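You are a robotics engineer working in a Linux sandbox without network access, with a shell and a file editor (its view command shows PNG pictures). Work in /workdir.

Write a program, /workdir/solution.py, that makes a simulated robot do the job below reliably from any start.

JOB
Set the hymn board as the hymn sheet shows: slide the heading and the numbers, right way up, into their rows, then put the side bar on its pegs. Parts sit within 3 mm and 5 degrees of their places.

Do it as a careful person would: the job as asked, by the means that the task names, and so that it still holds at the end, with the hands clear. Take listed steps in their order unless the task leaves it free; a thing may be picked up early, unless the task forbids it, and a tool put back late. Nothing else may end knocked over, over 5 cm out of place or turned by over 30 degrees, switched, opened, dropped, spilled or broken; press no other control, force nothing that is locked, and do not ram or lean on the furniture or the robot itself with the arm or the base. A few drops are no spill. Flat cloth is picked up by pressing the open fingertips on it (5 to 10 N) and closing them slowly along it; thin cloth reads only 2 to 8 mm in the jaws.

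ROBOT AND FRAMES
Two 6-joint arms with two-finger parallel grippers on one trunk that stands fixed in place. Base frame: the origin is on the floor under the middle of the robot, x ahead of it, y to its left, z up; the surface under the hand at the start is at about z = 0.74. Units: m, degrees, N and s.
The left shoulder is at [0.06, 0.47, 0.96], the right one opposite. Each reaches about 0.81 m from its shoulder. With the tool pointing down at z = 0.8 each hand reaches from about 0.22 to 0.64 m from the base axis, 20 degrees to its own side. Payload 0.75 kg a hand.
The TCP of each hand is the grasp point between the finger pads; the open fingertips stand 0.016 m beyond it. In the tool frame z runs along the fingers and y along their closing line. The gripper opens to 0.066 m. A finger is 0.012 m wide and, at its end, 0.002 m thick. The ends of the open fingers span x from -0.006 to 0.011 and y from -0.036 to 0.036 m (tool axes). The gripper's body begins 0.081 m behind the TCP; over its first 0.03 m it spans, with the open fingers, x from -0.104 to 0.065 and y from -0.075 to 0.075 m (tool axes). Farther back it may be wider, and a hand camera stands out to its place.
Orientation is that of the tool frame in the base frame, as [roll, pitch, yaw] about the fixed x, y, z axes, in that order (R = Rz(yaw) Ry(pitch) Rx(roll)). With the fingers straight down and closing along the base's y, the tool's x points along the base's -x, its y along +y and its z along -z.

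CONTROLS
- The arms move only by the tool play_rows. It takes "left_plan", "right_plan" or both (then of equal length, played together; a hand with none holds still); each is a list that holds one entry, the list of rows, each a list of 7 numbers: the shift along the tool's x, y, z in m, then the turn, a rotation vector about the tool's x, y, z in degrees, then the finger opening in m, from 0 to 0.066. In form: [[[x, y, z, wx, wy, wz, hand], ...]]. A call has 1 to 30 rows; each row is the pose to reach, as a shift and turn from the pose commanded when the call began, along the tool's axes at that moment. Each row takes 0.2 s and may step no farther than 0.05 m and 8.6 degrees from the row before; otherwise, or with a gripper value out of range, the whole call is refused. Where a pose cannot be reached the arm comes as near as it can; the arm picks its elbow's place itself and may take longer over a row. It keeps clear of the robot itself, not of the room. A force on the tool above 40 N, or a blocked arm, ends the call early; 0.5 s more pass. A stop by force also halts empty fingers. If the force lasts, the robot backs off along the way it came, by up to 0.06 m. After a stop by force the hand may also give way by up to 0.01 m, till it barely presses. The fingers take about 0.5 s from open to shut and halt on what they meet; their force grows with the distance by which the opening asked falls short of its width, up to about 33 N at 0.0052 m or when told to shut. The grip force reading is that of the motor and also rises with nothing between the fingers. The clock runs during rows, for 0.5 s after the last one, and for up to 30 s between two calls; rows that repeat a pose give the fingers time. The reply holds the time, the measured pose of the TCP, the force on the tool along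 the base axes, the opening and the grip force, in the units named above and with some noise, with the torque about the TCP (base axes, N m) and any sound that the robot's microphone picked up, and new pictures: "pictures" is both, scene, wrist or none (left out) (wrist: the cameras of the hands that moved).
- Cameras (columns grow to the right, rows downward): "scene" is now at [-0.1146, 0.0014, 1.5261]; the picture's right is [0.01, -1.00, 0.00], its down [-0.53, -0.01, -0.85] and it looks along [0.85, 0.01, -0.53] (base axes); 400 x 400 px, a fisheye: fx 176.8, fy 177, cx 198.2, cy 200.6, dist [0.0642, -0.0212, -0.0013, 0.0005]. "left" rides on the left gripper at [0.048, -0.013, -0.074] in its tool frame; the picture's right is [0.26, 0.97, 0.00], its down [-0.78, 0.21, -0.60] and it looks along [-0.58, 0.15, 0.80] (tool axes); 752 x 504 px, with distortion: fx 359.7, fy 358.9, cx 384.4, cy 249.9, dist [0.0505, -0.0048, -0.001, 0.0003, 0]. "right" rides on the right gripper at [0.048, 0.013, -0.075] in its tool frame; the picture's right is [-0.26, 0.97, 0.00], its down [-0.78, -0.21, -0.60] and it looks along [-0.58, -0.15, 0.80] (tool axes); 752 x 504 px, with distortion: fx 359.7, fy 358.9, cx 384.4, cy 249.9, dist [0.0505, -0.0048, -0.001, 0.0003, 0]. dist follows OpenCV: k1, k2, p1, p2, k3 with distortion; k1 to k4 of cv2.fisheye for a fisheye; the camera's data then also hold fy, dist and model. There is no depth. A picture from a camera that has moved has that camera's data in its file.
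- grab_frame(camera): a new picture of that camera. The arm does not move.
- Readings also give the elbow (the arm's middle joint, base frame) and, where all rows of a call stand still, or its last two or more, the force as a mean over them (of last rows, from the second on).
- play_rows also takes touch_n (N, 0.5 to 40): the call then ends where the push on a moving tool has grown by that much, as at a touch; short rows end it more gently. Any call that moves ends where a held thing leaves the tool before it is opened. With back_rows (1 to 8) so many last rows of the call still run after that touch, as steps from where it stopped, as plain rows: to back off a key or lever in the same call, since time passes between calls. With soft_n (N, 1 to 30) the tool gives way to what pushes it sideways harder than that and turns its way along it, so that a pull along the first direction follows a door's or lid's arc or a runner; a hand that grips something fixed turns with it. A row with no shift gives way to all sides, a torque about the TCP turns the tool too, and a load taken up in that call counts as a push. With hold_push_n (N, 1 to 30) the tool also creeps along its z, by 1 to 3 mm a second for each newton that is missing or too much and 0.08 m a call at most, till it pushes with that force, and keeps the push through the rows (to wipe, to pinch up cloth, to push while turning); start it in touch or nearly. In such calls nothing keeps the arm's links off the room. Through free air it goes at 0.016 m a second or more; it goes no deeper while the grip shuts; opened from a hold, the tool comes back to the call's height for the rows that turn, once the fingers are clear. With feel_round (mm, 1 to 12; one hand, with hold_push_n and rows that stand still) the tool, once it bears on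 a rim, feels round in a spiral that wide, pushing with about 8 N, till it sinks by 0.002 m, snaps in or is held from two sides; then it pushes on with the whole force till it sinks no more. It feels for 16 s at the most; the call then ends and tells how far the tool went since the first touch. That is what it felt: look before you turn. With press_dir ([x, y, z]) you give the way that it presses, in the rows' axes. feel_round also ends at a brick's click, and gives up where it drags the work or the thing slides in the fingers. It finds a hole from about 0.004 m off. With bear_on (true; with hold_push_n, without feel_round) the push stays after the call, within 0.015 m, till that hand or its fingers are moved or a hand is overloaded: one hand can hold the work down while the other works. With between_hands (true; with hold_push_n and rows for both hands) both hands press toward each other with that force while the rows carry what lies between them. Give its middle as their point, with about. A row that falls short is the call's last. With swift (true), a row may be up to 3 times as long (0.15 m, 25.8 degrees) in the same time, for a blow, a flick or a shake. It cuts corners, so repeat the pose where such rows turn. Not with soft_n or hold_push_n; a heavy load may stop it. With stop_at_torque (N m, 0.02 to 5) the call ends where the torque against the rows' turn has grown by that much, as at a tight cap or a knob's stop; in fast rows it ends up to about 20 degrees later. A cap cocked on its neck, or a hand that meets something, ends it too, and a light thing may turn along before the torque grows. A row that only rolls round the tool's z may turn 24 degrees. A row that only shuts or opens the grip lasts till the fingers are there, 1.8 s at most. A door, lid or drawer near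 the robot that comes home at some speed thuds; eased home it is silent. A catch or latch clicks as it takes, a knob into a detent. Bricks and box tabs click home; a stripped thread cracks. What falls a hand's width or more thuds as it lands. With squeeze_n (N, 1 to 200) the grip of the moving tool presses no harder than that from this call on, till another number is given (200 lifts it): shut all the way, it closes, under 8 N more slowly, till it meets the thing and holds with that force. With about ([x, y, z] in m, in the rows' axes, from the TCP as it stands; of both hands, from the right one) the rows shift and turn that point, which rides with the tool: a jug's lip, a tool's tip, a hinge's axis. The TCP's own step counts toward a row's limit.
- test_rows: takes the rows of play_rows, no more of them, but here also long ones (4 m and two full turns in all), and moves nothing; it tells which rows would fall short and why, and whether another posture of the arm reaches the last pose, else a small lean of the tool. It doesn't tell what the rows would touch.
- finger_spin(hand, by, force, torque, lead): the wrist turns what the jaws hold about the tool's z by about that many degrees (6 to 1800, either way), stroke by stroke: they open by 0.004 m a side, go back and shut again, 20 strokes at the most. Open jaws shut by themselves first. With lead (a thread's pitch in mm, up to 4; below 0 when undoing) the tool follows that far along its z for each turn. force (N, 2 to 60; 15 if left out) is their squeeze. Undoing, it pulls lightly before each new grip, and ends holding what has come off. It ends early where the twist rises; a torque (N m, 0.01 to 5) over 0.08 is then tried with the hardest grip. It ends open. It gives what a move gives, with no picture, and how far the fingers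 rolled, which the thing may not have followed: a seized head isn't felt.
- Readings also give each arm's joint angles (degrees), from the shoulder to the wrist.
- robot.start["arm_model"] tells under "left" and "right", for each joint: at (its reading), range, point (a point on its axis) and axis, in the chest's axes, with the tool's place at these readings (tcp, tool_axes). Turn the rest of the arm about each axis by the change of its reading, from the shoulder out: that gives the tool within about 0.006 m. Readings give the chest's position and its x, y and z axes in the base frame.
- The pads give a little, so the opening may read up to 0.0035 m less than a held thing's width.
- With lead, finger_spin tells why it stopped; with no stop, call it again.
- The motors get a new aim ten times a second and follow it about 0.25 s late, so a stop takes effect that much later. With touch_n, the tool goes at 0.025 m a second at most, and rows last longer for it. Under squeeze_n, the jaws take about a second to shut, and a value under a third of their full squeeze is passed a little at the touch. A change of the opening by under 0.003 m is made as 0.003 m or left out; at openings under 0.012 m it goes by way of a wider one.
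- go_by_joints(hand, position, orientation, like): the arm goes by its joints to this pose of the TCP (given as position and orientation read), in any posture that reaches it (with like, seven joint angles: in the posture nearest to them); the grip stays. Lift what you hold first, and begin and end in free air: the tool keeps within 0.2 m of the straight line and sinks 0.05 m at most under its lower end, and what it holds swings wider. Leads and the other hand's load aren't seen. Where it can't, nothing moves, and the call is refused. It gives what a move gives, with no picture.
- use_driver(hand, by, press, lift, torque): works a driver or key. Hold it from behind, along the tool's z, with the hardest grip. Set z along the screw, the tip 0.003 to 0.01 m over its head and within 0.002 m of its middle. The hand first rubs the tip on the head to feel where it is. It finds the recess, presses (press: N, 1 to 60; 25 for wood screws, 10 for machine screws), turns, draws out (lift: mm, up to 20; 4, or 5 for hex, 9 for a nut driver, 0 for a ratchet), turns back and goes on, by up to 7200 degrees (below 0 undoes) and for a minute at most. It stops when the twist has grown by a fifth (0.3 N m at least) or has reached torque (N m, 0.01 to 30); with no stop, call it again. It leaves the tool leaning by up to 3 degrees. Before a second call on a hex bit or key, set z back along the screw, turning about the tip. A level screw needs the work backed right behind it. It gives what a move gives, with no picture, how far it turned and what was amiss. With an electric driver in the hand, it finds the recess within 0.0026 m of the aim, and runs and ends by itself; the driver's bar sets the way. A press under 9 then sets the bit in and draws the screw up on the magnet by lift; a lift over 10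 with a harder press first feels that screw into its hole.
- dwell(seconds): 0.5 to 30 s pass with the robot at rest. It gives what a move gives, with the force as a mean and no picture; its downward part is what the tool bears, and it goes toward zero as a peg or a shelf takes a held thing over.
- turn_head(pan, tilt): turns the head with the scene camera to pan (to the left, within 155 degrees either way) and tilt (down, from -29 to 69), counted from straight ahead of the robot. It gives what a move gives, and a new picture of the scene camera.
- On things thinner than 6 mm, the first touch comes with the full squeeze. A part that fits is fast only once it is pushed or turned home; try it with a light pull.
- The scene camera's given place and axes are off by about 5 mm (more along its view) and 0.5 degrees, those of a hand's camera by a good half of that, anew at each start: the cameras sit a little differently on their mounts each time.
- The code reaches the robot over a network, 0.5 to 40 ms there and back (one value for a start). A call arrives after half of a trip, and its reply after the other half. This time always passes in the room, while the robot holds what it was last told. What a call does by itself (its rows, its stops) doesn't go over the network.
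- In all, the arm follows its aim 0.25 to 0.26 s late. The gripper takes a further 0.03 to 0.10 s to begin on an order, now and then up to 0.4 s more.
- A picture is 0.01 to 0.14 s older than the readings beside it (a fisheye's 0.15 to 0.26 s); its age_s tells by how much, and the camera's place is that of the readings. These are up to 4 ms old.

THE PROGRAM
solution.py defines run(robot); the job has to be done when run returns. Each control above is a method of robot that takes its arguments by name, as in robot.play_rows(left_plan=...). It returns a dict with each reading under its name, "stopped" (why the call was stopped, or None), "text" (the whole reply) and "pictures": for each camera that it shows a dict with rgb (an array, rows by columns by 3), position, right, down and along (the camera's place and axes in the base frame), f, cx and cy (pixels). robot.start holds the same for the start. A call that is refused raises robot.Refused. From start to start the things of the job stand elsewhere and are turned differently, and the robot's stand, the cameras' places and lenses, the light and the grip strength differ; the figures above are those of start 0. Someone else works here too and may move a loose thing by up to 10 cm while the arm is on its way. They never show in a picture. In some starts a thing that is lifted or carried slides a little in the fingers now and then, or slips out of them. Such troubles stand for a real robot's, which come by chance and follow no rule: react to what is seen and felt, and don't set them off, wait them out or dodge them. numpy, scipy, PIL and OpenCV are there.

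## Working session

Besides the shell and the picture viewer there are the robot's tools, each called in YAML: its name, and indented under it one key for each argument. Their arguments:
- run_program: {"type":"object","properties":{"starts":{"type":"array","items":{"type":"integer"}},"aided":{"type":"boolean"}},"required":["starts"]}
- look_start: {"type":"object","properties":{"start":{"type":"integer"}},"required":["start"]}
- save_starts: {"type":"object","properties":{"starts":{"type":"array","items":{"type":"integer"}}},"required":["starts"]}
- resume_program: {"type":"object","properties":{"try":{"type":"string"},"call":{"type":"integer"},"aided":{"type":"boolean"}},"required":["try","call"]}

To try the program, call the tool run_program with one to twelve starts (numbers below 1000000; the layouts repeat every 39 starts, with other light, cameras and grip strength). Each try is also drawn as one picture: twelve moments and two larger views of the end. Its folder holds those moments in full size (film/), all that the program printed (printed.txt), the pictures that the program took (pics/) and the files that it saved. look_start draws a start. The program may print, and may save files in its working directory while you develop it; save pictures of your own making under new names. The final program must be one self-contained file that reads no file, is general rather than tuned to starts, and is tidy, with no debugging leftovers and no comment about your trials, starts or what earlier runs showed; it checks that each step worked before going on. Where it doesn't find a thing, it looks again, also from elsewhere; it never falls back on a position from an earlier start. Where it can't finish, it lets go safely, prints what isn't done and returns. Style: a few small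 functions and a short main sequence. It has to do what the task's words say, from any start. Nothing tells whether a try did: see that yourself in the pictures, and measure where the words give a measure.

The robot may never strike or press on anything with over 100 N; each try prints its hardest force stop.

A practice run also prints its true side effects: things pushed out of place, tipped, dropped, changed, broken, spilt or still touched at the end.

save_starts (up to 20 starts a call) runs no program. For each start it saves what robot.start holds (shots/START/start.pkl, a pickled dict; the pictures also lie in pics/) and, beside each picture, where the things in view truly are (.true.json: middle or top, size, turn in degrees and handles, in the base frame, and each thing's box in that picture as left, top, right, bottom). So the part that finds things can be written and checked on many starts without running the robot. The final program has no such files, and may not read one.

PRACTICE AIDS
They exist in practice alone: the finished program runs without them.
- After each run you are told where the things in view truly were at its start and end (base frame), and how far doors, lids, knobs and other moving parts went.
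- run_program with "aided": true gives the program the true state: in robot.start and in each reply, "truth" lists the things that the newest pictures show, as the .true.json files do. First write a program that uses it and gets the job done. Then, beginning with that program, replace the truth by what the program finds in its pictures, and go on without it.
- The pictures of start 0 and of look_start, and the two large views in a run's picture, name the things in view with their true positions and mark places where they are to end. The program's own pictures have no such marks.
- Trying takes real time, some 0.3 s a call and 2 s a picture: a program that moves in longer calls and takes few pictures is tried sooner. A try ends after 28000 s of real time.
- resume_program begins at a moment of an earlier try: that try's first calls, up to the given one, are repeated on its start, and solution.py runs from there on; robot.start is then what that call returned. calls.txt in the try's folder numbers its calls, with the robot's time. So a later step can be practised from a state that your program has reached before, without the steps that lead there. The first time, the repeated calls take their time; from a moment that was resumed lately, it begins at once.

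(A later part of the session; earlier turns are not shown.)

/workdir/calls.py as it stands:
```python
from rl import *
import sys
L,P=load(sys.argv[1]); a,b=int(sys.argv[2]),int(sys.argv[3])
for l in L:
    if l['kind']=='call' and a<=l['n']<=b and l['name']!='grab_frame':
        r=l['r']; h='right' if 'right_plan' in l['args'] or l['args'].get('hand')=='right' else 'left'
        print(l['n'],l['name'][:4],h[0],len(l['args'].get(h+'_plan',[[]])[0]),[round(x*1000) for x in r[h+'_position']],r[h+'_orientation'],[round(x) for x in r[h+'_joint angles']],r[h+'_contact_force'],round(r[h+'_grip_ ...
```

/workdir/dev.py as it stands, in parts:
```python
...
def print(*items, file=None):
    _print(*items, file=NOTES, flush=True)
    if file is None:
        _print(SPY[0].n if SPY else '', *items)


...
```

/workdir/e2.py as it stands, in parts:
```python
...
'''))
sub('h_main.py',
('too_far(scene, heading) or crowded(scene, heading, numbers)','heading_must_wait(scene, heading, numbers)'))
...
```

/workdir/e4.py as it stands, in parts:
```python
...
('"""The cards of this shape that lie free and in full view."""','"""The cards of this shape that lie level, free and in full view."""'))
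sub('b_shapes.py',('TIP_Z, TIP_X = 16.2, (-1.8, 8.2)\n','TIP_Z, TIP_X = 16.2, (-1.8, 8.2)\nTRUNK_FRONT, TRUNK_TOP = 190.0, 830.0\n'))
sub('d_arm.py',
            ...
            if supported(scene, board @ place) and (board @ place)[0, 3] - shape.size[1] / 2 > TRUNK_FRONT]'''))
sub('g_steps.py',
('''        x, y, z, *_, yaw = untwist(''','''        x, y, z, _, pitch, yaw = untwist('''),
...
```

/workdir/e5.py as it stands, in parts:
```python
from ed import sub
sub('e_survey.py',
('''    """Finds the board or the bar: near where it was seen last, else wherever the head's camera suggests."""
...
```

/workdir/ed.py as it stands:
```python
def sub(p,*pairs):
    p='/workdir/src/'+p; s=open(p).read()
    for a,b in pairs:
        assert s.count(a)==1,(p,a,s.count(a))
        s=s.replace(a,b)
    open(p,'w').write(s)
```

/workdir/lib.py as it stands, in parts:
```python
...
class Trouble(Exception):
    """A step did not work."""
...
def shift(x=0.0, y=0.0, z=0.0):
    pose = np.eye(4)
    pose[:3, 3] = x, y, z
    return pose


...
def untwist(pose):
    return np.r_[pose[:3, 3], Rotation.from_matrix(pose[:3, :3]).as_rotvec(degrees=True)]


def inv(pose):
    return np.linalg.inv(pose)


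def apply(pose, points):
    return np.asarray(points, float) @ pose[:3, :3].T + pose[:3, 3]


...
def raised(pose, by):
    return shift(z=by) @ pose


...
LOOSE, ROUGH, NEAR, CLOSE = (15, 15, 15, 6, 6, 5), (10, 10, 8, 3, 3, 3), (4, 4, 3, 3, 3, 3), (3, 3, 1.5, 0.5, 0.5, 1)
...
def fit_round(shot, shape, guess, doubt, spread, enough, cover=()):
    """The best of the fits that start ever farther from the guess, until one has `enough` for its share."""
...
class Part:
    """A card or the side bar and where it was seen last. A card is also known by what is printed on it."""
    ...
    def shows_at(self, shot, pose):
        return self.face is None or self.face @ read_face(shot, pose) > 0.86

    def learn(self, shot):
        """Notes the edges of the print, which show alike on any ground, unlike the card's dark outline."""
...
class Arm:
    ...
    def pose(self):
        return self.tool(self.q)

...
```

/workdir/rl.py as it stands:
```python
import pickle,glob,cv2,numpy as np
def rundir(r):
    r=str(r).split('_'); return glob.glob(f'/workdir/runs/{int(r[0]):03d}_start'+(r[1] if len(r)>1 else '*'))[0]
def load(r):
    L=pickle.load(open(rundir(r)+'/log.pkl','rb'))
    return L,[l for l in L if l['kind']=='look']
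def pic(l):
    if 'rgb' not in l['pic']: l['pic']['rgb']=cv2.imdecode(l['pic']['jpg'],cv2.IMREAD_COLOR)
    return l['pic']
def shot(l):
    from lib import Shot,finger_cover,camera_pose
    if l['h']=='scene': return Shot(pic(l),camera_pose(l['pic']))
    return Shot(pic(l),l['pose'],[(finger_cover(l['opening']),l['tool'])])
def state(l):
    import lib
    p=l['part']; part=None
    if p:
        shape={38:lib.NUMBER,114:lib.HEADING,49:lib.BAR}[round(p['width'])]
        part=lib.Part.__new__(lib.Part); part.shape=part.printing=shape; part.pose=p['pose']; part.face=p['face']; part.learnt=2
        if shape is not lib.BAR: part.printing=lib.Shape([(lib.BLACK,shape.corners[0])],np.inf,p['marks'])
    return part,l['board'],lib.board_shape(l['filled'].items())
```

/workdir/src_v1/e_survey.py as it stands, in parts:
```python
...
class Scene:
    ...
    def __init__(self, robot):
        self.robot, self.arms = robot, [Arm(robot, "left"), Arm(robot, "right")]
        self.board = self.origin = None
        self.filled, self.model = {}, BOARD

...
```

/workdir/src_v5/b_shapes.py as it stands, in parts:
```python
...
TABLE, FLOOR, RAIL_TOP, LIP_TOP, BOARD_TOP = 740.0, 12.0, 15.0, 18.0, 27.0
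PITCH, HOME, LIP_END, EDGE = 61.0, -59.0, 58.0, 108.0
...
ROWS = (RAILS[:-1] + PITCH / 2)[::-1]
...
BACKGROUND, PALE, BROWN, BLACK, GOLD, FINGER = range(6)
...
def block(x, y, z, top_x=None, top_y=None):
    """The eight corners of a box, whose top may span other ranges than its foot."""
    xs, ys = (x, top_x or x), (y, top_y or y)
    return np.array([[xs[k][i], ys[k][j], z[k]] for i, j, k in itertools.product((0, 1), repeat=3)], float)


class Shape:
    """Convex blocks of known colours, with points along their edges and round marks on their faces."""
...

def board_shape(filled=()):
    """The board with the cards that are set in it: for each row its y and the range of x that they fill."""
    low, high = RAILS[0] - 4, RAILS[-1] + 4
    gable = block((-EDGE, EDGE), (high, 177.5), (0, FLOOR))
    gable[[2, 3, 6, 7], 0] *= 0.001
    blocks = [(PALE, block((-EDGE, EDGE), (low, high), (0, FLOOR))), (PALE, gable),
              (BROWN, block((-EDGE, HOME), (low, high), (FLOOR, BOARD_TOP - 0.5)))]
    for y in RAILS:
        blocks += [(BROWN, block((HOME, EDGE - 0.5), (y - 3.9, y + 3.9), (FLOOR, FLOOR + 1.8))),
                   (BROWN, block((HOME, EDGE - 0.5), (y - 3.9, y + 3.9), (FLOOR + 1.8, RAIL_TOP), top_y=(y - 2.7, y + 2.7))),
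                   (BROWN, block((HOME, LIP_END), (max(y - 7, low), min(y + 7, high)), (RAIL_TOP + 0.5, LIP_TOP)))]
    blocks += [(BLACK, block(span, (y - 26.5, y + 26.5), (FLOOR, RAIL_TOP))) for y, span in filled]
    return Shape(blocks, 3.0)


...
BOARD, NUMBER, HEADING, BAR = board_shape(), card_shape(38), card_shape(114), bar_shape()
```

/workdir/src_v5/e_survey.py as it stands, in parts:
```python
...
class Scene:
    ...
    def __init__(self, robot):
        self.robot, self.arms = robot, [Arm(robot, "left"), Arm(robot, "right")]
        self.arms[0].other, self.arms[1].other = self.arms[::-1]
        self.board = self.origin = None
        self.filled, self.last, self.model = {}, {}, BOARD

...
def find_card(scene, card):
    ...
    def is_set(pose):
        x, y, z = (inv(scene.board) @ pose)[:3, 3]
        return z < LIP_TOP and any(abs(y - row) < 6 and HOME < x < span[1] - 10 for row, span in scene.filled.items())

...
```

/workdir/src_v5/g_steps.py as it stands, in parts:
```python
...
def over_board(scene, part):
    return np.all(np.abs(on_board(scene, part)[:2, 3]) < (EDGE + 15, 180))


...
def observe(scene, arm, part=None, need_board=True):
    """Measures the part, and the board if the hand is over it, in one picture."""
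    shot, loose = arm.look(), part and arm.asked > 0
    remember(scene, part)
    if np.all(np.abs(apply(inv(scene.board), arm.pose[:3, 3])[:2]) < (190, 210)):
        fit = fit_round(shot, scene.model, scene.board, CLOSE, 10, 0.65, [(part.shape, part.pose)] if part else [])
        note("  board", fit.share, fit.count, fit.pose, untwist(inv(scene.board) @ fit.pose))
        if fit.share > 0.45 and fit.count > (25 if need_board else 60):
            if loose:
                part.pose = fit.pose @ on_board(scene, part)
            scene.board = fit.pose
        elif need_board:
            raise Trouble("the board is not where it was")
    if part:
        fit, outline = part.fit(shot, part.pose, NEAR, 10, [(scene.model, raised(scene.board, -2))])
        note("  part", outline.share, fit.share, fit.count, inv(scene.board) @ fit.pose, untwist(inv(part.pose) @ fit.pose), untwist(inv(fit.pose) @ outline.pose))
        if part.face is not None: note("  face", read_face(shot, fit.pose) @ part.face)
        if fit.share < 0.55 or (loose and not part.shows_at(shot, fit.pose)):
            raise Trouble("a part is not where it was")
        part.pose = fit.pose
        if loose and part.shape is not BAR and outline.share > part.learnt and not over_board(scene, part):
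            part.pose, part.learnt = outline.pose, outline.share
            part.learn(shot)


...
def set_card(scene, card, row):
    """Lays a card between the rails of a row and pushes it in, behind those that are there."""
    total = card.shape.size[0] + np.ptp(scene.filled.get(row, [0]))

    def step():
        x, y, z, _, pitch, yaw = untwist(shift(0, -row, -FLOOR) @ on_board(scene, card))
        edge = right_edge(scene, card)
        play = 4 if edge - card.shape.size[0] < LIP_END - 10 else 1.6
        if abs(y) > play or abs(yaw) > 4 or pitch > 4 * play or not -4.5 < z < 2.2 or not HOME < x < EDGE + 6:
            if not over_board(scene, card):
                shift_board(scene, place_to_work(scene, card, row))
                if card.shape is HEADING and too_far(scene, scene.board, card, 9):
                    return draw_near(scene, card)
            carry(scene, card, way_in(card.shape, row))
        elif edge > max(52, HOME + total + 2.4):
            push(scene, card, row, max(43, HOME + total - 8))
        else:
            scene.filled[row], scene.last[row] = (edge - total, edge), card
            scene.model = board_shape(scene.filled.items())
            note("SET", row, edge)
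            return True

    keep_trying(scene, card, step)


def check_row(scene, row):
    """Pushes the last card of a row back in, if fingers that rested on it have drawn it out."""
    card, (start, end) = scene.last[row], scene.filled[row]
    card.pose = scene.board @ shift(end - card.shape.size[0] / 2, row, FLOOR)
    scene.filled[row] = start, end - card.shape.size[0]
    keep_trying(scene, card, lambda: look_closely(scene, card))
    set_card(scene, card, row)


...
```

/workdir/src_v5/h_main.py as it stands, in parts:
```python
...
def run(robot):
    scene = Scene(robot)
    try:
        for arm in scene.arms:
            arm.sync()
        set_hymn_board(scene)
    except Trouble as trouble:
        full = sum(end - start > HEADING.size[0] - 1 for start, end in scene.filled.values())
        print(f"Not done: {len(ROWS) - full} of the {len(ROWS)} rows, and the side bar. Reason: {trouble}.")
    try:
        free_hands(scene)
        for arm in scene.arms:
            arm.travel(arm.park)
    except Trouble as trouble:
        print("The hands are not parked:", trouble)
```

View /workdir/v/a.png

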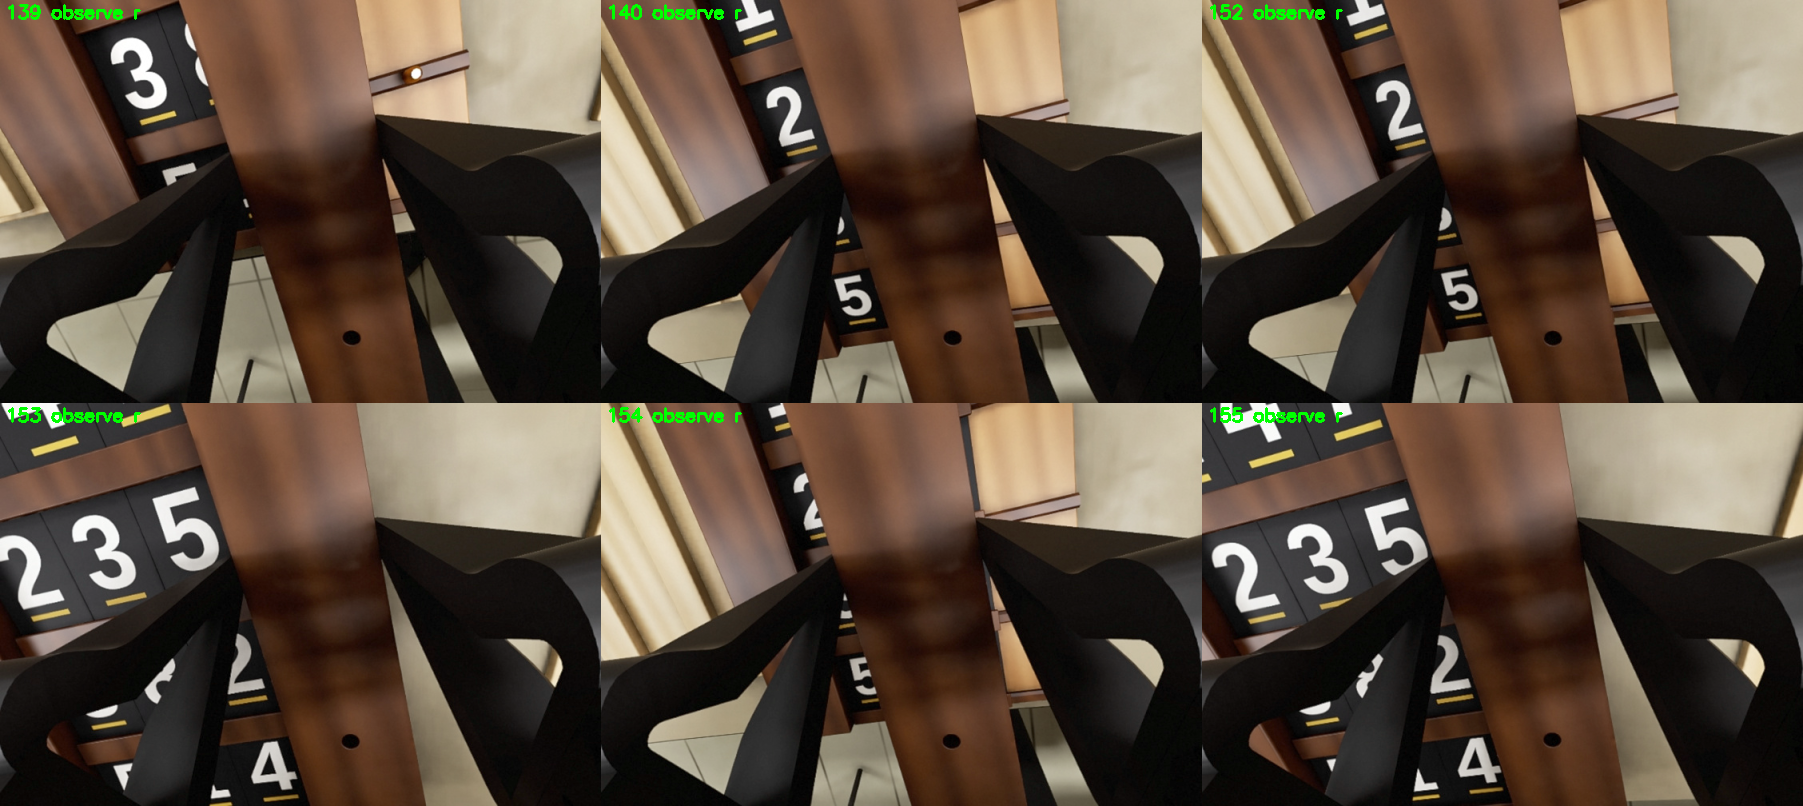

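```bash
cd /workdir && cat > e6.py <<'E'
from ed import sub
sub('b_shapes.py',
('''def board_shape(filled=()):
    """The board with the cards that are set in it: for each row its y and the range of x that they fill."""
''','''def board_shape(filled=()):
    """The board with what is set in it: for each row its y, the range of x that its cards fill, and the cards."""
'''),
('''    blocks += [(BLACK, block(span, (y - 26.5, y + 26.5), (FLOOR, RAIL_TOP))) for y, span in filled]
    return Shape(blocks, 3.0)
''','''    marks = []
    for y, (start, end, cards) in filled:
        blocks.append((BLACK, block((start, end), (y - 26.5, y + 26.5), (FLOOR, RAIL_TOP))))
        for k, card in enumerate(cards if start < HOME + 5 else ()):
            marks += list(card.printing.marks[::4] + np.r_[start + (k + 0.5) * card.shape.size[0], y, FLOOR, [0] * 8])
    return Shape(blocks, 3.0, marks)
'''))
sub('e_survey.py',
('self.filled, self.last, self.model = {}, {}, BOARD','self.filled, self.model = {}, BOARD'),
('HOME < x < span[1] - 10 for row, span in','HOME < x < span[1] - 10 for row, span in'))
sub('g_steps.py',
('''    total = card.shape.size[0] + np.ptp(scene.filled.get(row, [0]))
''','''    cards = [other for other in scene.filled.get(row, [()])[-1] if other is not card] + [card]
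    total = len(cards) * card.shape.size[0]
'''),
('''            scene.filled[row], scene.last[row] = (edge - total, edge), card
''','''            scene.filled[row] = edge - total, edge, cards
'''),
('''    card, (start, end) = scene.last[row], scene.filled[row]
    card.pose = scene.board @ shift(end - card.shape.size[0] / 2, row, FLOOR)
    scene.filled[row] = start, end - card.shape.size[0]
''','''    start, end, (*others, card) = scene.filled[row]
    card.pose = scene.board @ shift(end - card.shape.size[0] / 2, row, FLOOR)
    scene.filled[row] = start, end - card.shape.size[0], others
'''),
('''    cards = [other for other in scene.filled.get(row, [()])[-1] if other is not card] + [card]
''','''    cards = [*scene.filled[row][2], card] if row in scene.filled else [card]
'''),
('''        if fit.share < 0.55 or (loose and not part.shows_at(shot, fit.pose)):
            raise Trouble("a part is not where it was")
        part.pose = fit.pose
        if loose and part.shape is not BAR and outline.share > part.learnt and not over_board(scene, part):
            part.pose, part.learnt = outline.pose, outline.share
            part.learn(shot)
''','''        free = loose and part.shape is not BAR and not over_board(scene, part)
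        if free and outline.share > (part.learnt if fit.share > 0.55 else 0.7):
            fit = outline
        if fit.share < 0.55 or (loose and not part.shows_at(shot, fit.pose)):
            raise Trouble("a part is not where it was")
        part.pose = fit.pose
        if fit is outline:
            part.learnt = outline.share
            part.learn(shot)
'''))
sub('h_main.py',
('full = sum(end - start > HEADING.size[0] - 1 for start, end in scene.filled.values())','full = sum(end - start > HEADING.size[0] - 1 for start, end, _ in scene.filled.values())'))
E
python3 e6.py && ./build.sh dev.py && cat > mk.py <<'E'
import sys,re,glob,numpy as np,types
from rl import *
import lib
from lib import *
np.set_printoptions(suppress=True,precision=1,linewidth=200)
def mkpart(p):
    shape={38:lib.NUMBER,114:lib.HEADING,49:lib.BAR}[round(p['width'])]
    part=lib.Part.__new__(lib.Part); part.shape=part.printing=shape; part.pose=p['pose']; part.face=p['face']; part.learnt=2
    if shape is not lib.BAR: part.printing=lib.Shape([(lib.BLACK,shape.corners[0])],np.inf,p['marks'])
    return part
def cards_of(d,P):
    C={}
    for line in open(d+'/notes.txt'):
        m=re.match(r'(\d+)/(\d+) SET ([-\d.]+) ',line)
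        if m:
            row=ROWS[np.abs(ROWS-float(m[3])).argmin()]; c=C.setdefault(row,[])
            if sum(x.shape.size[0] for x in c)<113: c.append(mkpart(P[int(m[2])]['part']))
    return C
def models(l,C):
    f={r:v[:2] for r,v in l['filled'].items()}
    old=board_shape([(r,(s,e,[])) for r,(s,e) in f.items()])
    new=board_shape([(r,(s,e,C[r][:max(1,round((e-s)/38))] if e-s>1 else [])) for r,(s,e) in f.items()])
    return old,new
if __name__=='__main__':
  for r in sys.argv[1:]:
    d=rundir(r); L,P=load(r); C=cards_of(d,P); prev=None
    print(r)
    for i,l in enumerate(P):
        if 'board' not in l or not l['part'] or round(l['part']['width'])!=49: continue
        if prev is None: prev=l['board']; old,new=models(l,C)
        if not np.all(np.abs(apply(inv(prev), l['tool'][:3, 3])[:2]) < (190, 210)): continue
        part=mkpart(l['part']); s=shot(l)
        f=fit_round(s,new,prev,CLOSE,10,0.65,[(BAR,part.pose)])
        b=part.fit(s,part.pose,NEAR,10,[(new,raised(f.pose,-2))])[0]
        print(i,l['h'][0],round(l['opening']),f'{f.share:.2f}',f.count,f.pose[:3,3],untwist(inv(prev)@f.pose),'bar',untwist(inv(f.pose)@b.pose),flush=True)
        if f.share>.45: prev=f.pose
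E
(python3 mk.py 36_106 > o1.txt & python3 mk.py 36_104 > o2.txt; wait); cat o1.txt o2.txt | sed -e 's/  */ /g; s/\[ /[/g; s/ \]/]/g'
```

```text
36_106
132 l 48 0.68 459 [520.6 72.3 740.4] [-1.6 -0.6 -0. 0.1 0.3 0.2] bar [35. -113.4 36.9 -0.3 -0.1 -0.2]
133 l 48 0.68 542 [520.6 72.2 740.1] [0.1 0. -0.3 -0. 0. 0.] bar [31.6 -112.6 17.5 0.4 0.6 -0.7]
134 l 66 0.73 830 [520.8 72. 740.3] [0.2 0.1 0.3 0. 0. -0.1] bar [31.9 -113.1 17.9 0. 0.5 -0.6]
137 l 66 0.83 299 [520.6 72.9 740.] [-0.8 -0.1 -0.3 0.2 -0.2 0.2] bar [31.7 -112.3 19.5 0. 2.1 -0.8]
138 r 66 0.72 247 [520.8 71.9 739.9] [1. 0.2 -0.1 -0.1 0.6 0.1] bar [32.5 -112.7 18.9 0.1 0.1 -0.8]
139 r 49 0.68 145 [520.9 72.1 739.8] [-0.3 0.1 -0.1 -0. -0.1 -0.] bar [35.2 -113.3 49.7 -0.4 -0.3 -0.6]
140 r 49 0.57 192 [520.1 66.3 733.8] [5.7 -1.2 -6. -0.2 -0.4 -0.1] bar [31.1 -31.5 68.5 0.6 0.4 -0.5]
143 l 66 0.75 280 [520.5 72.7 738.7] [-6.3 0.8 5. -0.3 -0.3 -0.] bar [33.8 -112.5 18.4 0.5 -0.5 -1.]
144 r 66 0.74 249 [520.8 71.8 739.6] [0.9 0.2 0.8 0.4 0.8 0.1] bar [33.9 -112.3 18.9 0.3 0.2 -1.]
145 r 49 0.68 148 [520.8 72.1 739.5] [-0.3 -0. -0. 0.1 -0. -0.] bar [35.3 -113.3 50. -0.1 -0.6 -0.9]
146 r 49 0.68 240 [519.5 68.1 733.3] [3.9 -1.5 -6.2 -0.7 -0.7 0.] bar [29.1 -35. 70.3 1. 1.4 -0.8]
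149 l 66 0.76 282 [520.3 72.9 738.3] [-4.7 1.1 5.1 0.1 -0.2 -0.1] bar [34.1 -112.2 18.8 0.7 0.8 -1.]
150 r 66 0.72 250 [520.7 71.9 739.3] [1. 0.3 0.9 0.4 1. 0.1] bar [34.3 -112.2 18.8 0.4 0.2 -0.9]
151 r 48 0.68 152 [520.8 72.1 739.5] [-0.2 0.1 0.2 0.1 -0.1 0.] bar [36.5 -112.5 51. -0. -0.7 -0.9]
152 r 48 0.70 247 [519.7 67.1 733.1] [4.9 -1.4 -6.4 -0.7 -0.8 -0.1] bar [27.4 -35.4 69.9 1.2 1.8 -0.6]
153 r 48 0.41 151 [520.5 73.1 738.] [-5.9 1.1 5. 0.2 0.2 0.5] bar [84.9 -21.8 19.5 0.6 1.6 -0.6]
154 r 48 0.67 215 [523.3 63.3 739.5] [4.1 3.2 6.4 0.5 0.7 -0.8] bar [21.3 -37.5 85.8 2.8 1.7 0.2]
155 r 48 0.70 287 [520.3 70.7 740.] [-7.6 -2.6 0.5 0.2 0.7 0.7] bar [84.2 -17.5 24.3 0.1 0.3 -0.2]
156 r 48 0.66 211 [524.5 64.9 739.5] [6.1 3.8 -0.4 -0.2 -0.5 -0.7] bar [29.2 -36.4 66.7 0.1 1.1 0.2]
157 r 49 0.72 263 [520.7 71.1 740.2] [-6.4 -3.4 0.7 0.3 0.4 0.6] bar [88.9 -17.5 23.8 -0.1 -0. -1.6]
158 r 48 0.71 247 [526.5 63.1 739.8] [8.4 5.2 -0.4 -0.3 -0.5 -0.8] bar [27.6 -35.1 77.8 0.7 0.5 -0.]
159 r 48 0.73 249 [526.3 62.6 739.8] [0.5 -0.2 -0. -0. -0. -0.] bar [27.1 -32.1 68.8 0.9 0.9 0.1]
160 r 49 0.68 252 [520.9 71.5 740.2] [-9.1 -5. 0.4 0.3 0.5 0.9] bar [89.5 -17.7 24. 0. 0.7 -1.7]
161 r 49 0.70 234 [524.2 66.3 738.7] [5.4 3. -1.4 -0.3 -0.5 -0.5] bar [28.2 -31.8 65.6 0.2 1.4 -0.5]
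162 r 49 0.61 242 [521.2 71.5 739.8] [-5.3 -2.7 1.1 0. 0.4 0.5] bar [77.3 -17.3 24.1 0.3 -0.8 -2.]
163 r 49 0.69 207 [524.8 67.9 739.7] [3.8 3.3 -0.1 -0.1 -0.4 -0.2] bar [25.6 -36.1 59.7 0.2 -0.5 0.4]
164 r 49 0.62 229 [521.6 71.6 739.8] [-3.9 -2.9 0.1 -0.2 0.5 0.3] bar [74.2 -17.5 23.7 0.5 0.1 -1.2]
167 l 66 0.79 286 [520.6 72.2 739.5] [-0.7 -0.9 -0.3 0.5 -0.8 -0.] bar [32.6 -111.7 18.9 0.1 0.9 -1.9]
168 r 66 0.73 250 [521.1 71.1 739.8] [1.1 0.4 0.2 0.1 0.4 0.1] bar [33.1 -111.9 18.9 0.1 0.2 -1.8]
169 r 48 0.68 138 [520.8 71.5 739.8] [-0.4 -0.3 0.1 -0.1 -0.1 -0.] bar [35.1 -112.3 51.8 -0.1 -0.1 -1.5]
170 r 48 0.55 181 [518.7 67.3 733.5] [4. -2.3 -6.3 -0.1 -0.1 0.1] bar [30.9 -31.6 69.4 0.7 0.4 -0.8]
173 l 66 0.77 282 [520.4 72.5 738.7] [-5. 2. 5.2 -0.3 -0.5 -0.2] bar [34.5 -111.9 19.4 0.5 2.3 -1.6]
174 r 66 0.73 247 [521.1 71.2 739.7] [1.3 0.6 0.9 0.4 0.8 0.1] bar [35.2 -112.1 18.9 0.2 0.2 -1.6]
177 l 66 0.81 295 [520.5 72.5 740.] [-1.3 -0.5 0.4 0.1 -0.6 -0.1] bar [35.7 -113. 18.5 -0.1 -0.4 -1.7]
178 r 66 0.73 252 [521.1 71.3 740.1] [1.1 0.4 0.1 0. 0.6 0.1] bar [35.8 -112.9 18.9 0.1 0.2 -1.6]
179 r 48 0.68 153 [520.5 71.5 739.9] [-0.2 -0.5 -0.2 -0. -0. 0.] bar [36.8 -113.9 50.2 -0.5 -0.1 -1.4]
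180 r 48 0.72 235 [520.7 70.8 737.9] [0.7 0.1 -2.1 -0.4 -0.4 0.1] bar [31.4 -36.9 66.5 0.7 2. -0.7]
181 r 48 0.66 204 [526.9 64.9 739.8] [6.4 5.7 1.9 0.2 0.1 -1.] bar [24.6 -44.5 69.2 0.5 -0.4 0.5]
182 r 49 0.61 247 [521.7 71.9 740.4] [-7.3 -4.7 0.7 0.4 0.6 0.8] bar [77.8 -17.2 23.2 -0.1 -0.2 -1.6]
183 r 49 0.74 244 [526.2 66. 739.6] [6.2 4. -0.8 -0.4 -0.3 -0.5] bar [23.6 -36.3 74.3 1.1 0.9 -0.]
184 r 49 0.69 258 [522.2 72.7 740.] [-6.8 -3.5 0.4 0.2 0.6 0.8] bar [87.9 -17.7 23.9 0. 1.3 -1.5]
185 r 49 0.69 214 [527.6 63.9 739.2] [9.1 4.7 -0.7 -0.2 -0.5 -0.9] bar [24.4 -32.1 76.6 0.5 0.4 -0.2]
186 r 48 0.73 234 [527.5 66.3 739.7] [-2.4 0. 0.4 0. -0. 0.2] bar [30.6 -33.1 65.9 0.4 1. -0.3]
187 r 48 0.64 232 [522.8 73. 739.9] [-6.9 -4.2 0.3 0.1 0.6 0.8] bar [88. -17.7 24.3 0.1 0.1 -2.]
188 r 48 0.64 216 [525.7 65.9 739.6] [7.3 2.3 -0.2 -0.1 -0.6 -0.6] bar [23.5 -31.5 77.5 0.7 1. -0.4]
189 r 48 0.63 225 [523.1 73.6 739.9] [-7.9 -2.1 0.3 -0. 0.7 0.7] bar [89.2 -17.9 24.5 0.2 0.2 -1.9]
190 r 48 0.70 251 [526.1 66.3 739.5] [7.5 2.5 -0.3 0.1 -0.6 -0.6] bar [23.7 -26.1 80.8 2.2 0.2 -0.6]
191 r 49 0.66 219 [523.3 73. 740.6] [-6.9 -2.4 1.1 0.5 0.2 0.4] bar [82.8 -20. 16.5 0.7 2.9 0.2]
194 l 66 0.80 292 [520.9 71.8 740.5] [1.1 -2.4 -0.1 -0.1 -0.7 -0.2] bar [35. -113.9 18.3 -0.3 -1. -1.4]
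195 r 66 0.73 248 [521.4 70.9 740.1] [0.9 0.4 -0.4 -0.1 0.4 0.1] bar [35. -113.8 18.8 -0. 0.3 -1.3]
196 r 48 0.69 156 [521.2 71.2 740.2] [-0.4 -0.2 0.1 -0.1 -0. -0.] bar [36.5 -112.9 50.7 -0.1 -0.2 -1.1]
197 r 48 0.44 143 [519.8 64.9 735.3] [6.2 -1.9 -5. 0.5 -0.7 -0.1] bar [29.3 -32.1 64.8 -0.5 0.4 -0.3]
200 l 66 0.79 293 [520.7 71.9 740.3] [-0.7 -0.5 0. 0.1 -0.5 -0.1] bar [35.9 -113.1 18.3 -0.2 -0.9 -1.2]
201 r 66 0.72 250 [521.4 70.6 740.] [1.4 0.6 -0.2 -0.1 0.6 0.1] bar [35.9 -112.8 18.9 0. 0.1 -1.1]
202 r 48 0.70 155 [521.2 71.1 739.6] [-0.4 -0.1 -0.4 -0. -0.1 -0.] bar [36.3 -112.8 51.6 -0.2 -0.1 -1.1]
203 r 48 0.70 225 [522.1 71.5 739.8] [-0.4 0.9 0.2 -0.2 -0.1 0.] bar [35.4 -38.6 64.7 0.4 1. -0.9]
204 r 48 0.65 202 [521.8 71. 740.6] [0.5 -0.4 0.8 0.4 0.5 -0.1] bar [83.1 -20.2 12.2 -0.2 -0.4 -0.]
205 r 66 0.65 428 [522. 71.7 739.7] [-0.7 0.2 -0.9 -0.5 0.3 0.1] bar [83.2 -20.5 13.4 0.3 -0.3 -0.2]
209 r 66 0.67 529 [521.9 71.6 739.8] [0.1 -0.1 0.1 -0. -0. 0.] bar [82. -21. 12.9 0.4 5. -0.1]
210 r 66 0.67 484 [522. 71.3 739.6] [0.3 0.1 -0.2 -0.1 -0.1 -0.] bar [83.2 -20.9 13.2 0.4 -0.1 -0.2]
213 r 66 0.65 495 [521. 70.8 739.8] [0.4 -1.1 0.2 0. 0.1 -0.1] bar [83.3 -20.7 13.6 0.4 -0.3 -0.3]
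214 r 66 0.66 425 [521.2 71. 740.] [-0.2 0.3 0.1 0.1 0. -0.] bar [83.4 -20.7 13.4 0.3 -0.4 -0.3]
218 r 66 0.66 508 [520.6 69.7 740.] [1.3 -0.7 0. -0. -0. -0.2] bar [83. -21.3 13.5 0.3 -0.3 -0.2]
219 r 66 0.68 456 [520.3 69.9 739.9] [-0.3 -0.2 -0.1 -0. -0. -0.] bar [83.1 -21.4 13.4 0.3 -0.3 -0.2]
220 r 49 0.67 309 [519.4 68.5 739.6] [1.4 -1.1 -0.3 -0. 0.1 -0.3] bar [83. -20.9 44.8 -0.5 -1. 0.1]
221 r 49 0.66 178 [519.9 68.4 739.7] [0.1 0.5 0.1 0.2 -0.8 -0.] bar [34.1 -45.3 61.9 -0.1 -2. 0.3]
222 r 49 0.70 248 [519.7 68.2 740.4] [0.2 -0.2 0.7 0.2 0.5 0.] bar [81.7 -20.3 22.8 0.3 -3.3 0.4]
223 r 49 0.66 179 [522.3 65.7 740.2] [2.7 2.5 -0.2 -0. -0.4 -0.3] bar [31.2 -43.1 59.7 1.5 -2.4 0.5]
224 r 49 0.66 188 [519.5 67.9 740.9] [-2.3 -2.6 0.7 0.3 0.1 0.2] bar [83.4 -20.5 12.7 -0.4 -2.6 -0.1]
225 r 66 0.65 405 [519.6 68.3 739.9] [-0.5 0. -1. -0.4 0.4 0.2] bar [83.4 -20.7 13. 0.2 -0.1 -0.3]
228 r 66 0.66 486 [519.7 68.2 739.8] [0.1 0.1 -0.2 -0.2 0.1 -0.] bar [83.2 -20.9 13.2 0.3 0.1 -0.2]
36_104
157 l 49 0.65 384 [519.9 6.3 738.2] [-1.6 -0.9 -1.1 -0. 0.3 0.] bar [10.8 -111.2 37.8 -0.1 1.2 0.1]
158 l 49 0.68 532 [520.4 6.1 739.2] [0.3 0.4 1. -0.1 0.1 0.1] bar [8.7 -111.3 17.7 0.1 0. -0.1]
159 l 66 0.69 773 [520.5 5.6 739.2] [0.4 0.1 0. 0.1 -0.2 -0.1] bar [8.9 -111.1 17.7 0. 1. -0.]
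162 l 66 0.83 318 [520.3 7. 738.5] [-1.3 -0.3 -0.8 -0.1 -0.4 0.3] bar [9.2 -111.4 18.2 -0.2 -0.3 -0.4]
163 r 66 0.65 250 [520.9 5.8 739.6] [1.1 0.7 1.2 0.2 0.1 0.2] bar [9.1 -111.2 18.1 -0.1 1.2 -0.3]
164 r 49 0.64 137 [520.8 5.6 739.3] [0.2 -0.1 -0.4 0.1 0.3 -0.1] bar [10.8 -111.5 50.6 -0.3 0.1 -0.7]
165 r 49 0.65 235 [520.7 5.1 739.1] [0.4 -0.1 -0.2 -0.5 0.3 -0.1] bar [15.5 -21.6 54.3 0.1 0.4 -0.3]
166 r 49 0.79 257 [521.9 5.8 739.9] [-0.7 1.1 0.8 0. 0.4 0.] bar [83.6 -21.7 12.7 0.2 0.1 -0.]
167 r 66 0.71 478 [521.7 6. 739.7] [-0.2 -0.2 -0.2 -0. 0.1 -0.1] bar [83.5 -21.3 13.3 0.3 -0. 0.]
171 r 66 0.68 530 [521.4 4.5 737.5] [1.6 -0.2 -2.2 -0.1 -0.1 -0.2] bar [83.2 -21.3 13.6 0.3 0.6 0.2]
172 r 66 0.72 490 [521.9 5.9 739.7] [-1.5 0.5 2.2 0.1 0.1 0.2] bar [83.6 -21.4 13.3 0.3 0.1 0.]
173 r 48 0.69 345 [521.3 5.9 739.9] [0. -0.6 0.2 0. 0.2 -0.2] bar [82.4 -21.4 45.6 -0.5 -1.4 -0.1]
174 r 48 0.60 203 [520.7 5.6 739.1] [0.3 -0.6 -0.8 -0. -0.5 0.1] bar [11.9 -23.7 63.7 -1.5 0. 0.4]
178 r 66 0.74 624 [521.5 5.9 740.3] [-0.3 0.9 1.1 0.1 0.4 -0.1] bar [82. -19.5 22.8 0.2 -20.9 -0.]
179 r 66 0.78 300 [520.7 5.6 739.1] [0.4 -0.8 -1.2 -0.2 0.1 0.1] bar [82.3 -18.6 24.7 0.4 -22.1 -0.1]
180 r 49 0.75 240 [520.8 5.7 739.1] [-0.1 0. 0. 0.1 -0. 0.] bar [83. -21. 55.8 -0.4 -22.5 -0.1]
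181 r 49 0.63 234 [520.9 6.4 738.8] [-0.7 0.1 -0.3 -0.1 -0.2 -0.2] bar [15.4 -20.6 56.7 -0.8 -1.2 0.2]
182 r 49 0.77 259 [521.7 5.6 739.8] [0.7 0.8 0.9 -0.1 -0. 0.2] bar [82.9 -20.8 13. 0.4 -0.3 -0.1]
183 r 66 0.75 488 [521.6 5.8 739.8] [-0.2 -0.1 0.1 0.2 0.2 -0.1] bar [82.6 -20.4 13.3 0.2 -0.6 -0.1]
187 r 66 0.76 574 [521.5 6. 740.5] [-0.2 -0. 0.6 0.1 0. -0.1] bar [82. -20.5 12.9 0.1 1.9 0.]
188 r 66 0.72 506 [521.8 5.8 740.1] [0.1 0.2 -0.4 -0.1 -0.1 0.1] bar [82.7 -20.3 13.1 0.3 -0.1 -0.1]
189 r 48 0.74 335 [520.9 5.3 739.6] [0.6 -0.9 -0.5 -0. 0.2 -0.1] bar [82.7 -19.9 43.6 -0.6 -1.2 -0.2]
190 r 48 0.63 223 [520.1 4.8 739.1] [0.6 -0.7 -0.5 -0. -0.4 0.1] bar [11.9 -22.1 63.6 -2.5 -0.7 0.1]
194 r 66 0.74 603 [520.9 5.5 740.2] [-0.8 0.8 1.1 0.1 0.4 -0.2] bar [82.6 -17.2 24.8 0.2 -0.8 -1.]
195 r 66 0.76 564 [521.1 5.4 739.9] [0.1 0.1 -0.3 -0. -0. 0.] bar [82.5 -17.3 24.7 0.3 -0.4 -1.]
196 r 48 0.73 327 [520.8 5.2 739.9] [0.2 -0.3 0.1 0. -0. -0.1] bar [83.8 -18.7 56.4 -0.2 -0.7 -0.6]
197 r 48 0.68 253 [520.3 5.1 739.2] [0.2 -0.4 -0.8 -0.2 -0.5 0.2] bar [24.2 -22.4 57.5 -0. -0. -0.8]
198 r 48 0.76 255 [521.2 4.9 739.9] [0.1 0.8 0.8 0.1 0.2 -0.1] bar [83. -21.1 12.8 0.2 -0. -0.1]
199 r 66 0.74 478 [520.7 5.7 739.9] [-0.7 -0.5 -0. -0. 0.1 -0.] bar [82.9 -21.1 13. 0.2 0.2 -0.]
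202 r 66 0.74 533 [520.9 5.5 739.8] [0.2 0.3 -0.2 0. 0.2 -0.1] bar [83. -20.7 13.7 0.2 -0.8 0.1]
```

```bash
cd /workdir && python3 calls.py 36_106 628 641; python3 - <<'E'
from rl import *
import numpy as np
np.set_printoptions(suppress=True,precision=1,linewidth=200)
L,P=load('36_106')
for i in (151,152,153,154,155,156,203,221):
    l=P[i]; c=[x for x in L if x['kind']=='call' and x['n']==l['n']-1][0]
    print(i,l['q'],c['r']['right_joint angles'],l['pic'].get('age_s'),c['r']['right_contact_force'])
c=[x for x in L if x['kind']=='call' and x['n']==638][0]; print(c['r']['text'][:900])
E
```

```text
628 play r 4 [391, 14, 816] [174.6, -20.6, 7.0] [62, 52, 0, 56, -22, 66, -116] [0.1, 1.2, -6.1] 48.5 
630 play r 7 [465, 22, 827] [175.8, -20.6, 6.3] [56, 68, 0, 24, -19, 79, -127] [-2.1, -2.7, 0.4] 48.5 
632 play r 16 [478, -31, 796] [175.2, -18.9, 7.7] [52, 56, 0, 51, -19, 63, -128] [0.1, 0.5, 0.4] 48.5 
633 play r 9 [480, -31, 787] [175.5, -19.7, 7.2] [52, 57, 0, 52, -20, 61, -127] [-6.1, -7.7, 12.1] 48.5 
634 play r 7 [480, -31, 787] [176.1, -20.1, 7.1] [52, 57, 0, 53, -20, 60, -126] [-6.7, -6.3, 13.8] 48.5 
635 play r 6 [483, -30, 782] [175.6, -19.9, 7.6] [52, 58, 0, 51, -20, 61, -127] [-0.9, -2.4, 2.2] 48.5 
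637 play r 11 [477, -30, 792] [174.7, -18.8, 8.0] [52, 57, 0, 51, -19, 63, -128] [0.8, 0.7, -7.2] 48.5 
638 play r 14 [465, 25, 845] [176.1, -20.3, 6.9] [56, 70, 0, 15, -18, 85, -130] [-3.1, -5.4, -1.7] 48.5 
640 play r 20 [483, -36, 791] [175.2, -17.4, 7.8] [51, 58, 0, 50, -17, 64, -130] [0.5, 1.5, 2.9] 48.5 
641 play r 3 [483, -36, 787] [174.9, -17.2, 7.9] [51, 58, 0, 49, -17, 64, -130] [-9.0, -12.1, 5.6] 48.5 
151 [  62.3   52.2   56.2  -21.8   65.9 -115.7] [62.3, 52.2, 0.0, 56.2, -22.0, 65.7, -115.6] 0.086 [0.1, 1.2, -6.1]
152 [  56.1   67.5   23.4  -18.6   79.4 -127.5] [56.2, 67.5, 0.0, 23.6, -18.8, 79.1, -127.4] 0.068 [-2.1, -2.7, 0.4]
153 [  51.6   58.    51.1  -19.3   60.9 -127.3] [51.6, 58.1, 0.0, 51.2, -19.5, 60.7, -127.2] 0.093 [-0.9, -2.4, 2.2]
154 [  56.2   70.2   14.5  -17.8   85.1 -130.1] [56.2, 70.1, 0.0, 15.0, -17.9, 84.6, -130.0] 0.093 [-3.1, -5.4, -1.7]
155 [  50.9   58.2   49.6  -17.7   62.5 -128.9] [51.0, 58.2, 0.0, 49.7, -17.9, 62.3, -128.8] 0.094 [-10.6, -10.9, 14.6]
156 [  55.3   69.2   19.3  -17.1   82.5 -129.4] [55.3, 69.0, 0.0, 19.8, -17.2, 82.0, -129.3] 0.078 [6.0, 9.0, -2.4]
203 [  56.1   65.8   26.6  -19.    78.4 -127.1] [56.1, 65.9, 0.0, 26.8, -19.2, 78.2, -127.1] 0.072 [-3.4, -5.9, 0.6]
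221 [  57.3   66.6   25.7  -20.4   81.  -126.9] [57.3, 66.6, 0.0, 25.8, -20.6, 80.8, -126.9] 0.073 [-3.7, -6.1, -0.3]
time: 1305.9
left_position: [0.3338, 0.4687, 0.9797]
left_orientation: [176.9, 2.1, 60.9]
left_contact_force: [2.1, 0.0, -2.5]
left_moment: [0.03, -0.18, 0.03]
left_grip_width: 0.0655
left_grasp_force: 0.2
left_joint angles: [-2.2, -14.8, 0.0, 121.5, 3.5, 71.8, -122.3]
left_elbow: [0.041, 0.4689, 1.265]
right_position: [0.4649, 0.0246, 0.845]
right_orientation: [176.1, -20.3, 6.9]
right_contact_force: [-3.1, -5.4, -1.7]
right_moment: [0.17, -0.06, 0.09]
right_grip_width: 0.0485
right_grasp_force: 33.2
right_joint angles: [56.2, 70.1, 0.0, 15.0, -17.9, 84.6, -130.0]
right_elbow: [0.2279, -0.2192, 1.006]
right joints allow a turn about the tool's z of: [300.0, -40.0]
chest position: [-0.0001, 0.0001, 0.96]
chest axes: [[1.0, 0.0, 0.0], [0.0, 1.0, 0.0], [0.0, 0.0, 1.0]]
head pan, tilt: [-0.1, 49.9]
```

```bash
cd /workdir && cat > mk2.py <<'E'
from mk import *
np.set_printoptions(precision=2)
for r in sys.argv[1:]:
    d=rundir(r); L,P=load(r); C=cards_of(d,P); D=[]; S=[]; Y=[]
    for i,l in enumerate(P):
        if 'board' not in l or not l['part'] or round(l['part']['width'])==49: continue
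        if not any(v[0]<HOME+5 for v in l['filled'].values()): continue
        prev=l['board']
        if not np.all(np.abs(apply(inv(prev), l['tool'][:3, 3])[:2]) < (130, 210)): continue
        old,new=models(l,C); part=mkpart(l['part']); s=shot(l)
        f0,f1=(fit_round(s,m,prev,CLOSE,10,0.65,[(part.shape,part.pose)]) for m in (old,new))
        p=part.pose[:3,3]
        dd=apply(inv(f1.pose),p)-apply(inv(f0.pose),p)
        D.append(dd); S.append((f0.share,f1.share,f0.count,f1.count))
        if np.abs(dd).max()>1.2: print('   ',i,dd,np.array(S[-1]),apply(inv(f0.pose),p))
    D=np.array(D); S=np.array(S)
    print(r,len(D),'mean',D.mean(0),'rms',D.std(0),'max',np.abs(D).max(0),'share',S.mean(0),S.min(0),flush=True)
E
(python3 mk2.py 36_106 36_97 36_100 36_80 > o1.txt & python3 mk2.py 36_104 36_107 36_103 > o2.txt; wait); cat o1.txt o2.txt | sed -e 's/  */ /g; s/\[ /[/g; s/ \]/]/g'
```

```text
36_106 65 mean [-0.03 -0. -0.09] rms [0.09 0.08 0.21] max [0.39 0.26 0.67] share [0.7 0.7 181.29 255.58] [0.55 0.55 47. 47.]
 112 [2.67 -1.55 -0.85] [0.43 0.57 18. 32.] [102.72 101.73 13.89]
36_97 55 mean [0.05 -0.04 0.03] rms [0.36 0.22 0.26] max [2.67 1.55 0.85] share [0.73 0.75 193.76 275.35] [0.43 0.57 18. 32.]
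 123 [0.54 0.72 -1.45] [0.67 0.64 101. 97.] [80.27 -144.32 12.41]
 133 [1.38 0.82 1.89] [0.61 0.66 95. 194.] [-19.21 -113.24 52.71]
36_100 102 mean [-0.03 0. -0.02] rms [0.19 0.14 0.3] max [1.38 0.82 1.89] share [0.69 0.69 177.4 239.27] [0.49 0.52 65. 65.]
36_80 20 mean [-0.01 -0.02 0.06] rms [0.04 0.04 0.12] max [0.14 0.14 0.36] share [0.69 0.7 158.55 197.8] [0.55 0.55 69. 69.]
36_104 77 mean [-0.05 -0.02 -0.1] rms [0.12 0.09 0.23] max [0.54 0.42 0.7] share [0.71 0.69 186.87 258.86] [0.57 0.57 54. 54.]
36_107 66 mean [0. 0.02 0.02] rms [0.06 0.07 0.14] max [0.33 0.52 0.78] share [0.71 0.7 172.56 200.06] [0.5 0.49 78. 78.]
 71 [1.46 0.79 1.71] [0.6 0.65 178. 276.] [-21.98 10.43 18.37]
 72 [1.53 0.68 1.66] [0.66 0.65 146. 224.] [-21.37 8.22 48.77]
36_103 75 mean [-0.01 -0.01 0.03] rms [0.31 0.16 0.33] max [1.53 0.79 1.71] share [0.68 0.69 178.23 245.45] [0.46 0.48 54. 54.]
```

```bash
cd /workdir && python3 - <<'E'
import re,glob,numpy as np,collections
T=collections.defaultdict(list)
for d in sorted(glob.glob('runs/03[2-6]*')):
    try: lines=open(d+'/notes.txt').read().split('\n')
    except: continue
    for k,l in enumerate(lines):
        m=re.match(r'\S+ shift \[(.*?)\] (\S+) (\w+) \[(.*?)\] \[(.*?)\]',l)
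        if not m: continue
        hook=np.array(m[4].split(),float); b0=None; res='?'
        for l2 in lines[k+1:k+12]:
            mb=re.match(r'\S+\s+board \S+ \d+ \[(.*?)\]',l2)
            if mb and b0 is None: b0=float(mb[1].split()[0])
            if 'trying' in l2: res='STOP' if 'force' in l2 else 'T'; want=float(m[1].split()[0]); break
            mf=re.match(r'\S+ find \[(.*?)\] (\S+) (\d+) \[(.*?)\]',l2)
            if mf and b0: want=float(mf[1].split()[0])-b0; res=f'{float(mf[4].split()[0])-b0:.0f}'; break
        T[('filled' if hook[2]>25 else 'empty',-round(hook[4]),'out' if want>0 else 'in')].append(f'{res}/{want:.0f}')
for k in sorted(T): print(k,' '.join(T[k]))
E
```

```text
('empty', 0, 'in') -27/-35 -12/-20 -67/-74 -77/-85 -3/-12 -0/-6 -3/-8 -82/-90 -90/-100 -3/-12 -99/-106 -71/-78 -6/-17 -2/-12 -56/-63 -107/-113 -2/-10
('empty', 0, 'out') 60/67 15/19 70/77 0/7 0/7 -0/7 0/8 -0/6
('empty', 10, 'in') -94/-106 -82/-91 -52/-65 -61/-68 -66/-74 -70/-79 -100/-108 -56/-64 -98/-106 -46/-118 -63/-70 -70/-80 -85/-95 -58/-68
('empty', 10, 'out') 28/34 11/16 105/111 64/73 17/25 15/22 102/110
('empty', 20, 'in') -7/-20 -2/-12 -12/-83 -63/-75 -53/-64 -76/-88 -97/-108 -49/-119 -58/-128 -154/-163
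('empty', 20, 'out') 68/76
('filled', 0, 'in') -12/-21 -2/-10 -2/-8 -3/-10 -2/-10 -15/-21 -10/-20 0/-10
('filled', 0, 'out') 42/54 96/104 90/98 63/70 0/8 0/9 -0/7 80/87 52/61 72/81
('filled', 10, 'in') -62/-98
('filled', 10, 'out') 26/33 55/59 79/86 98/104 91/98 76/83 86/93 101/108 68/76 33/39 115/121 86/92 35/43 121/126
('filled', 20, 'in') -68/-129 -74/-87 -60/-71 -91/-153 -88/-159
('filled', 20, 'out') 67/109 25/85 10/59 13/54 27/69 49/146 12/87 46/95 61/97 4/108 3/106 3/100 4/99 4/98 9/111 6/105 STOP/83 3/82 2/86 STOP/76 4/76 43/158
```

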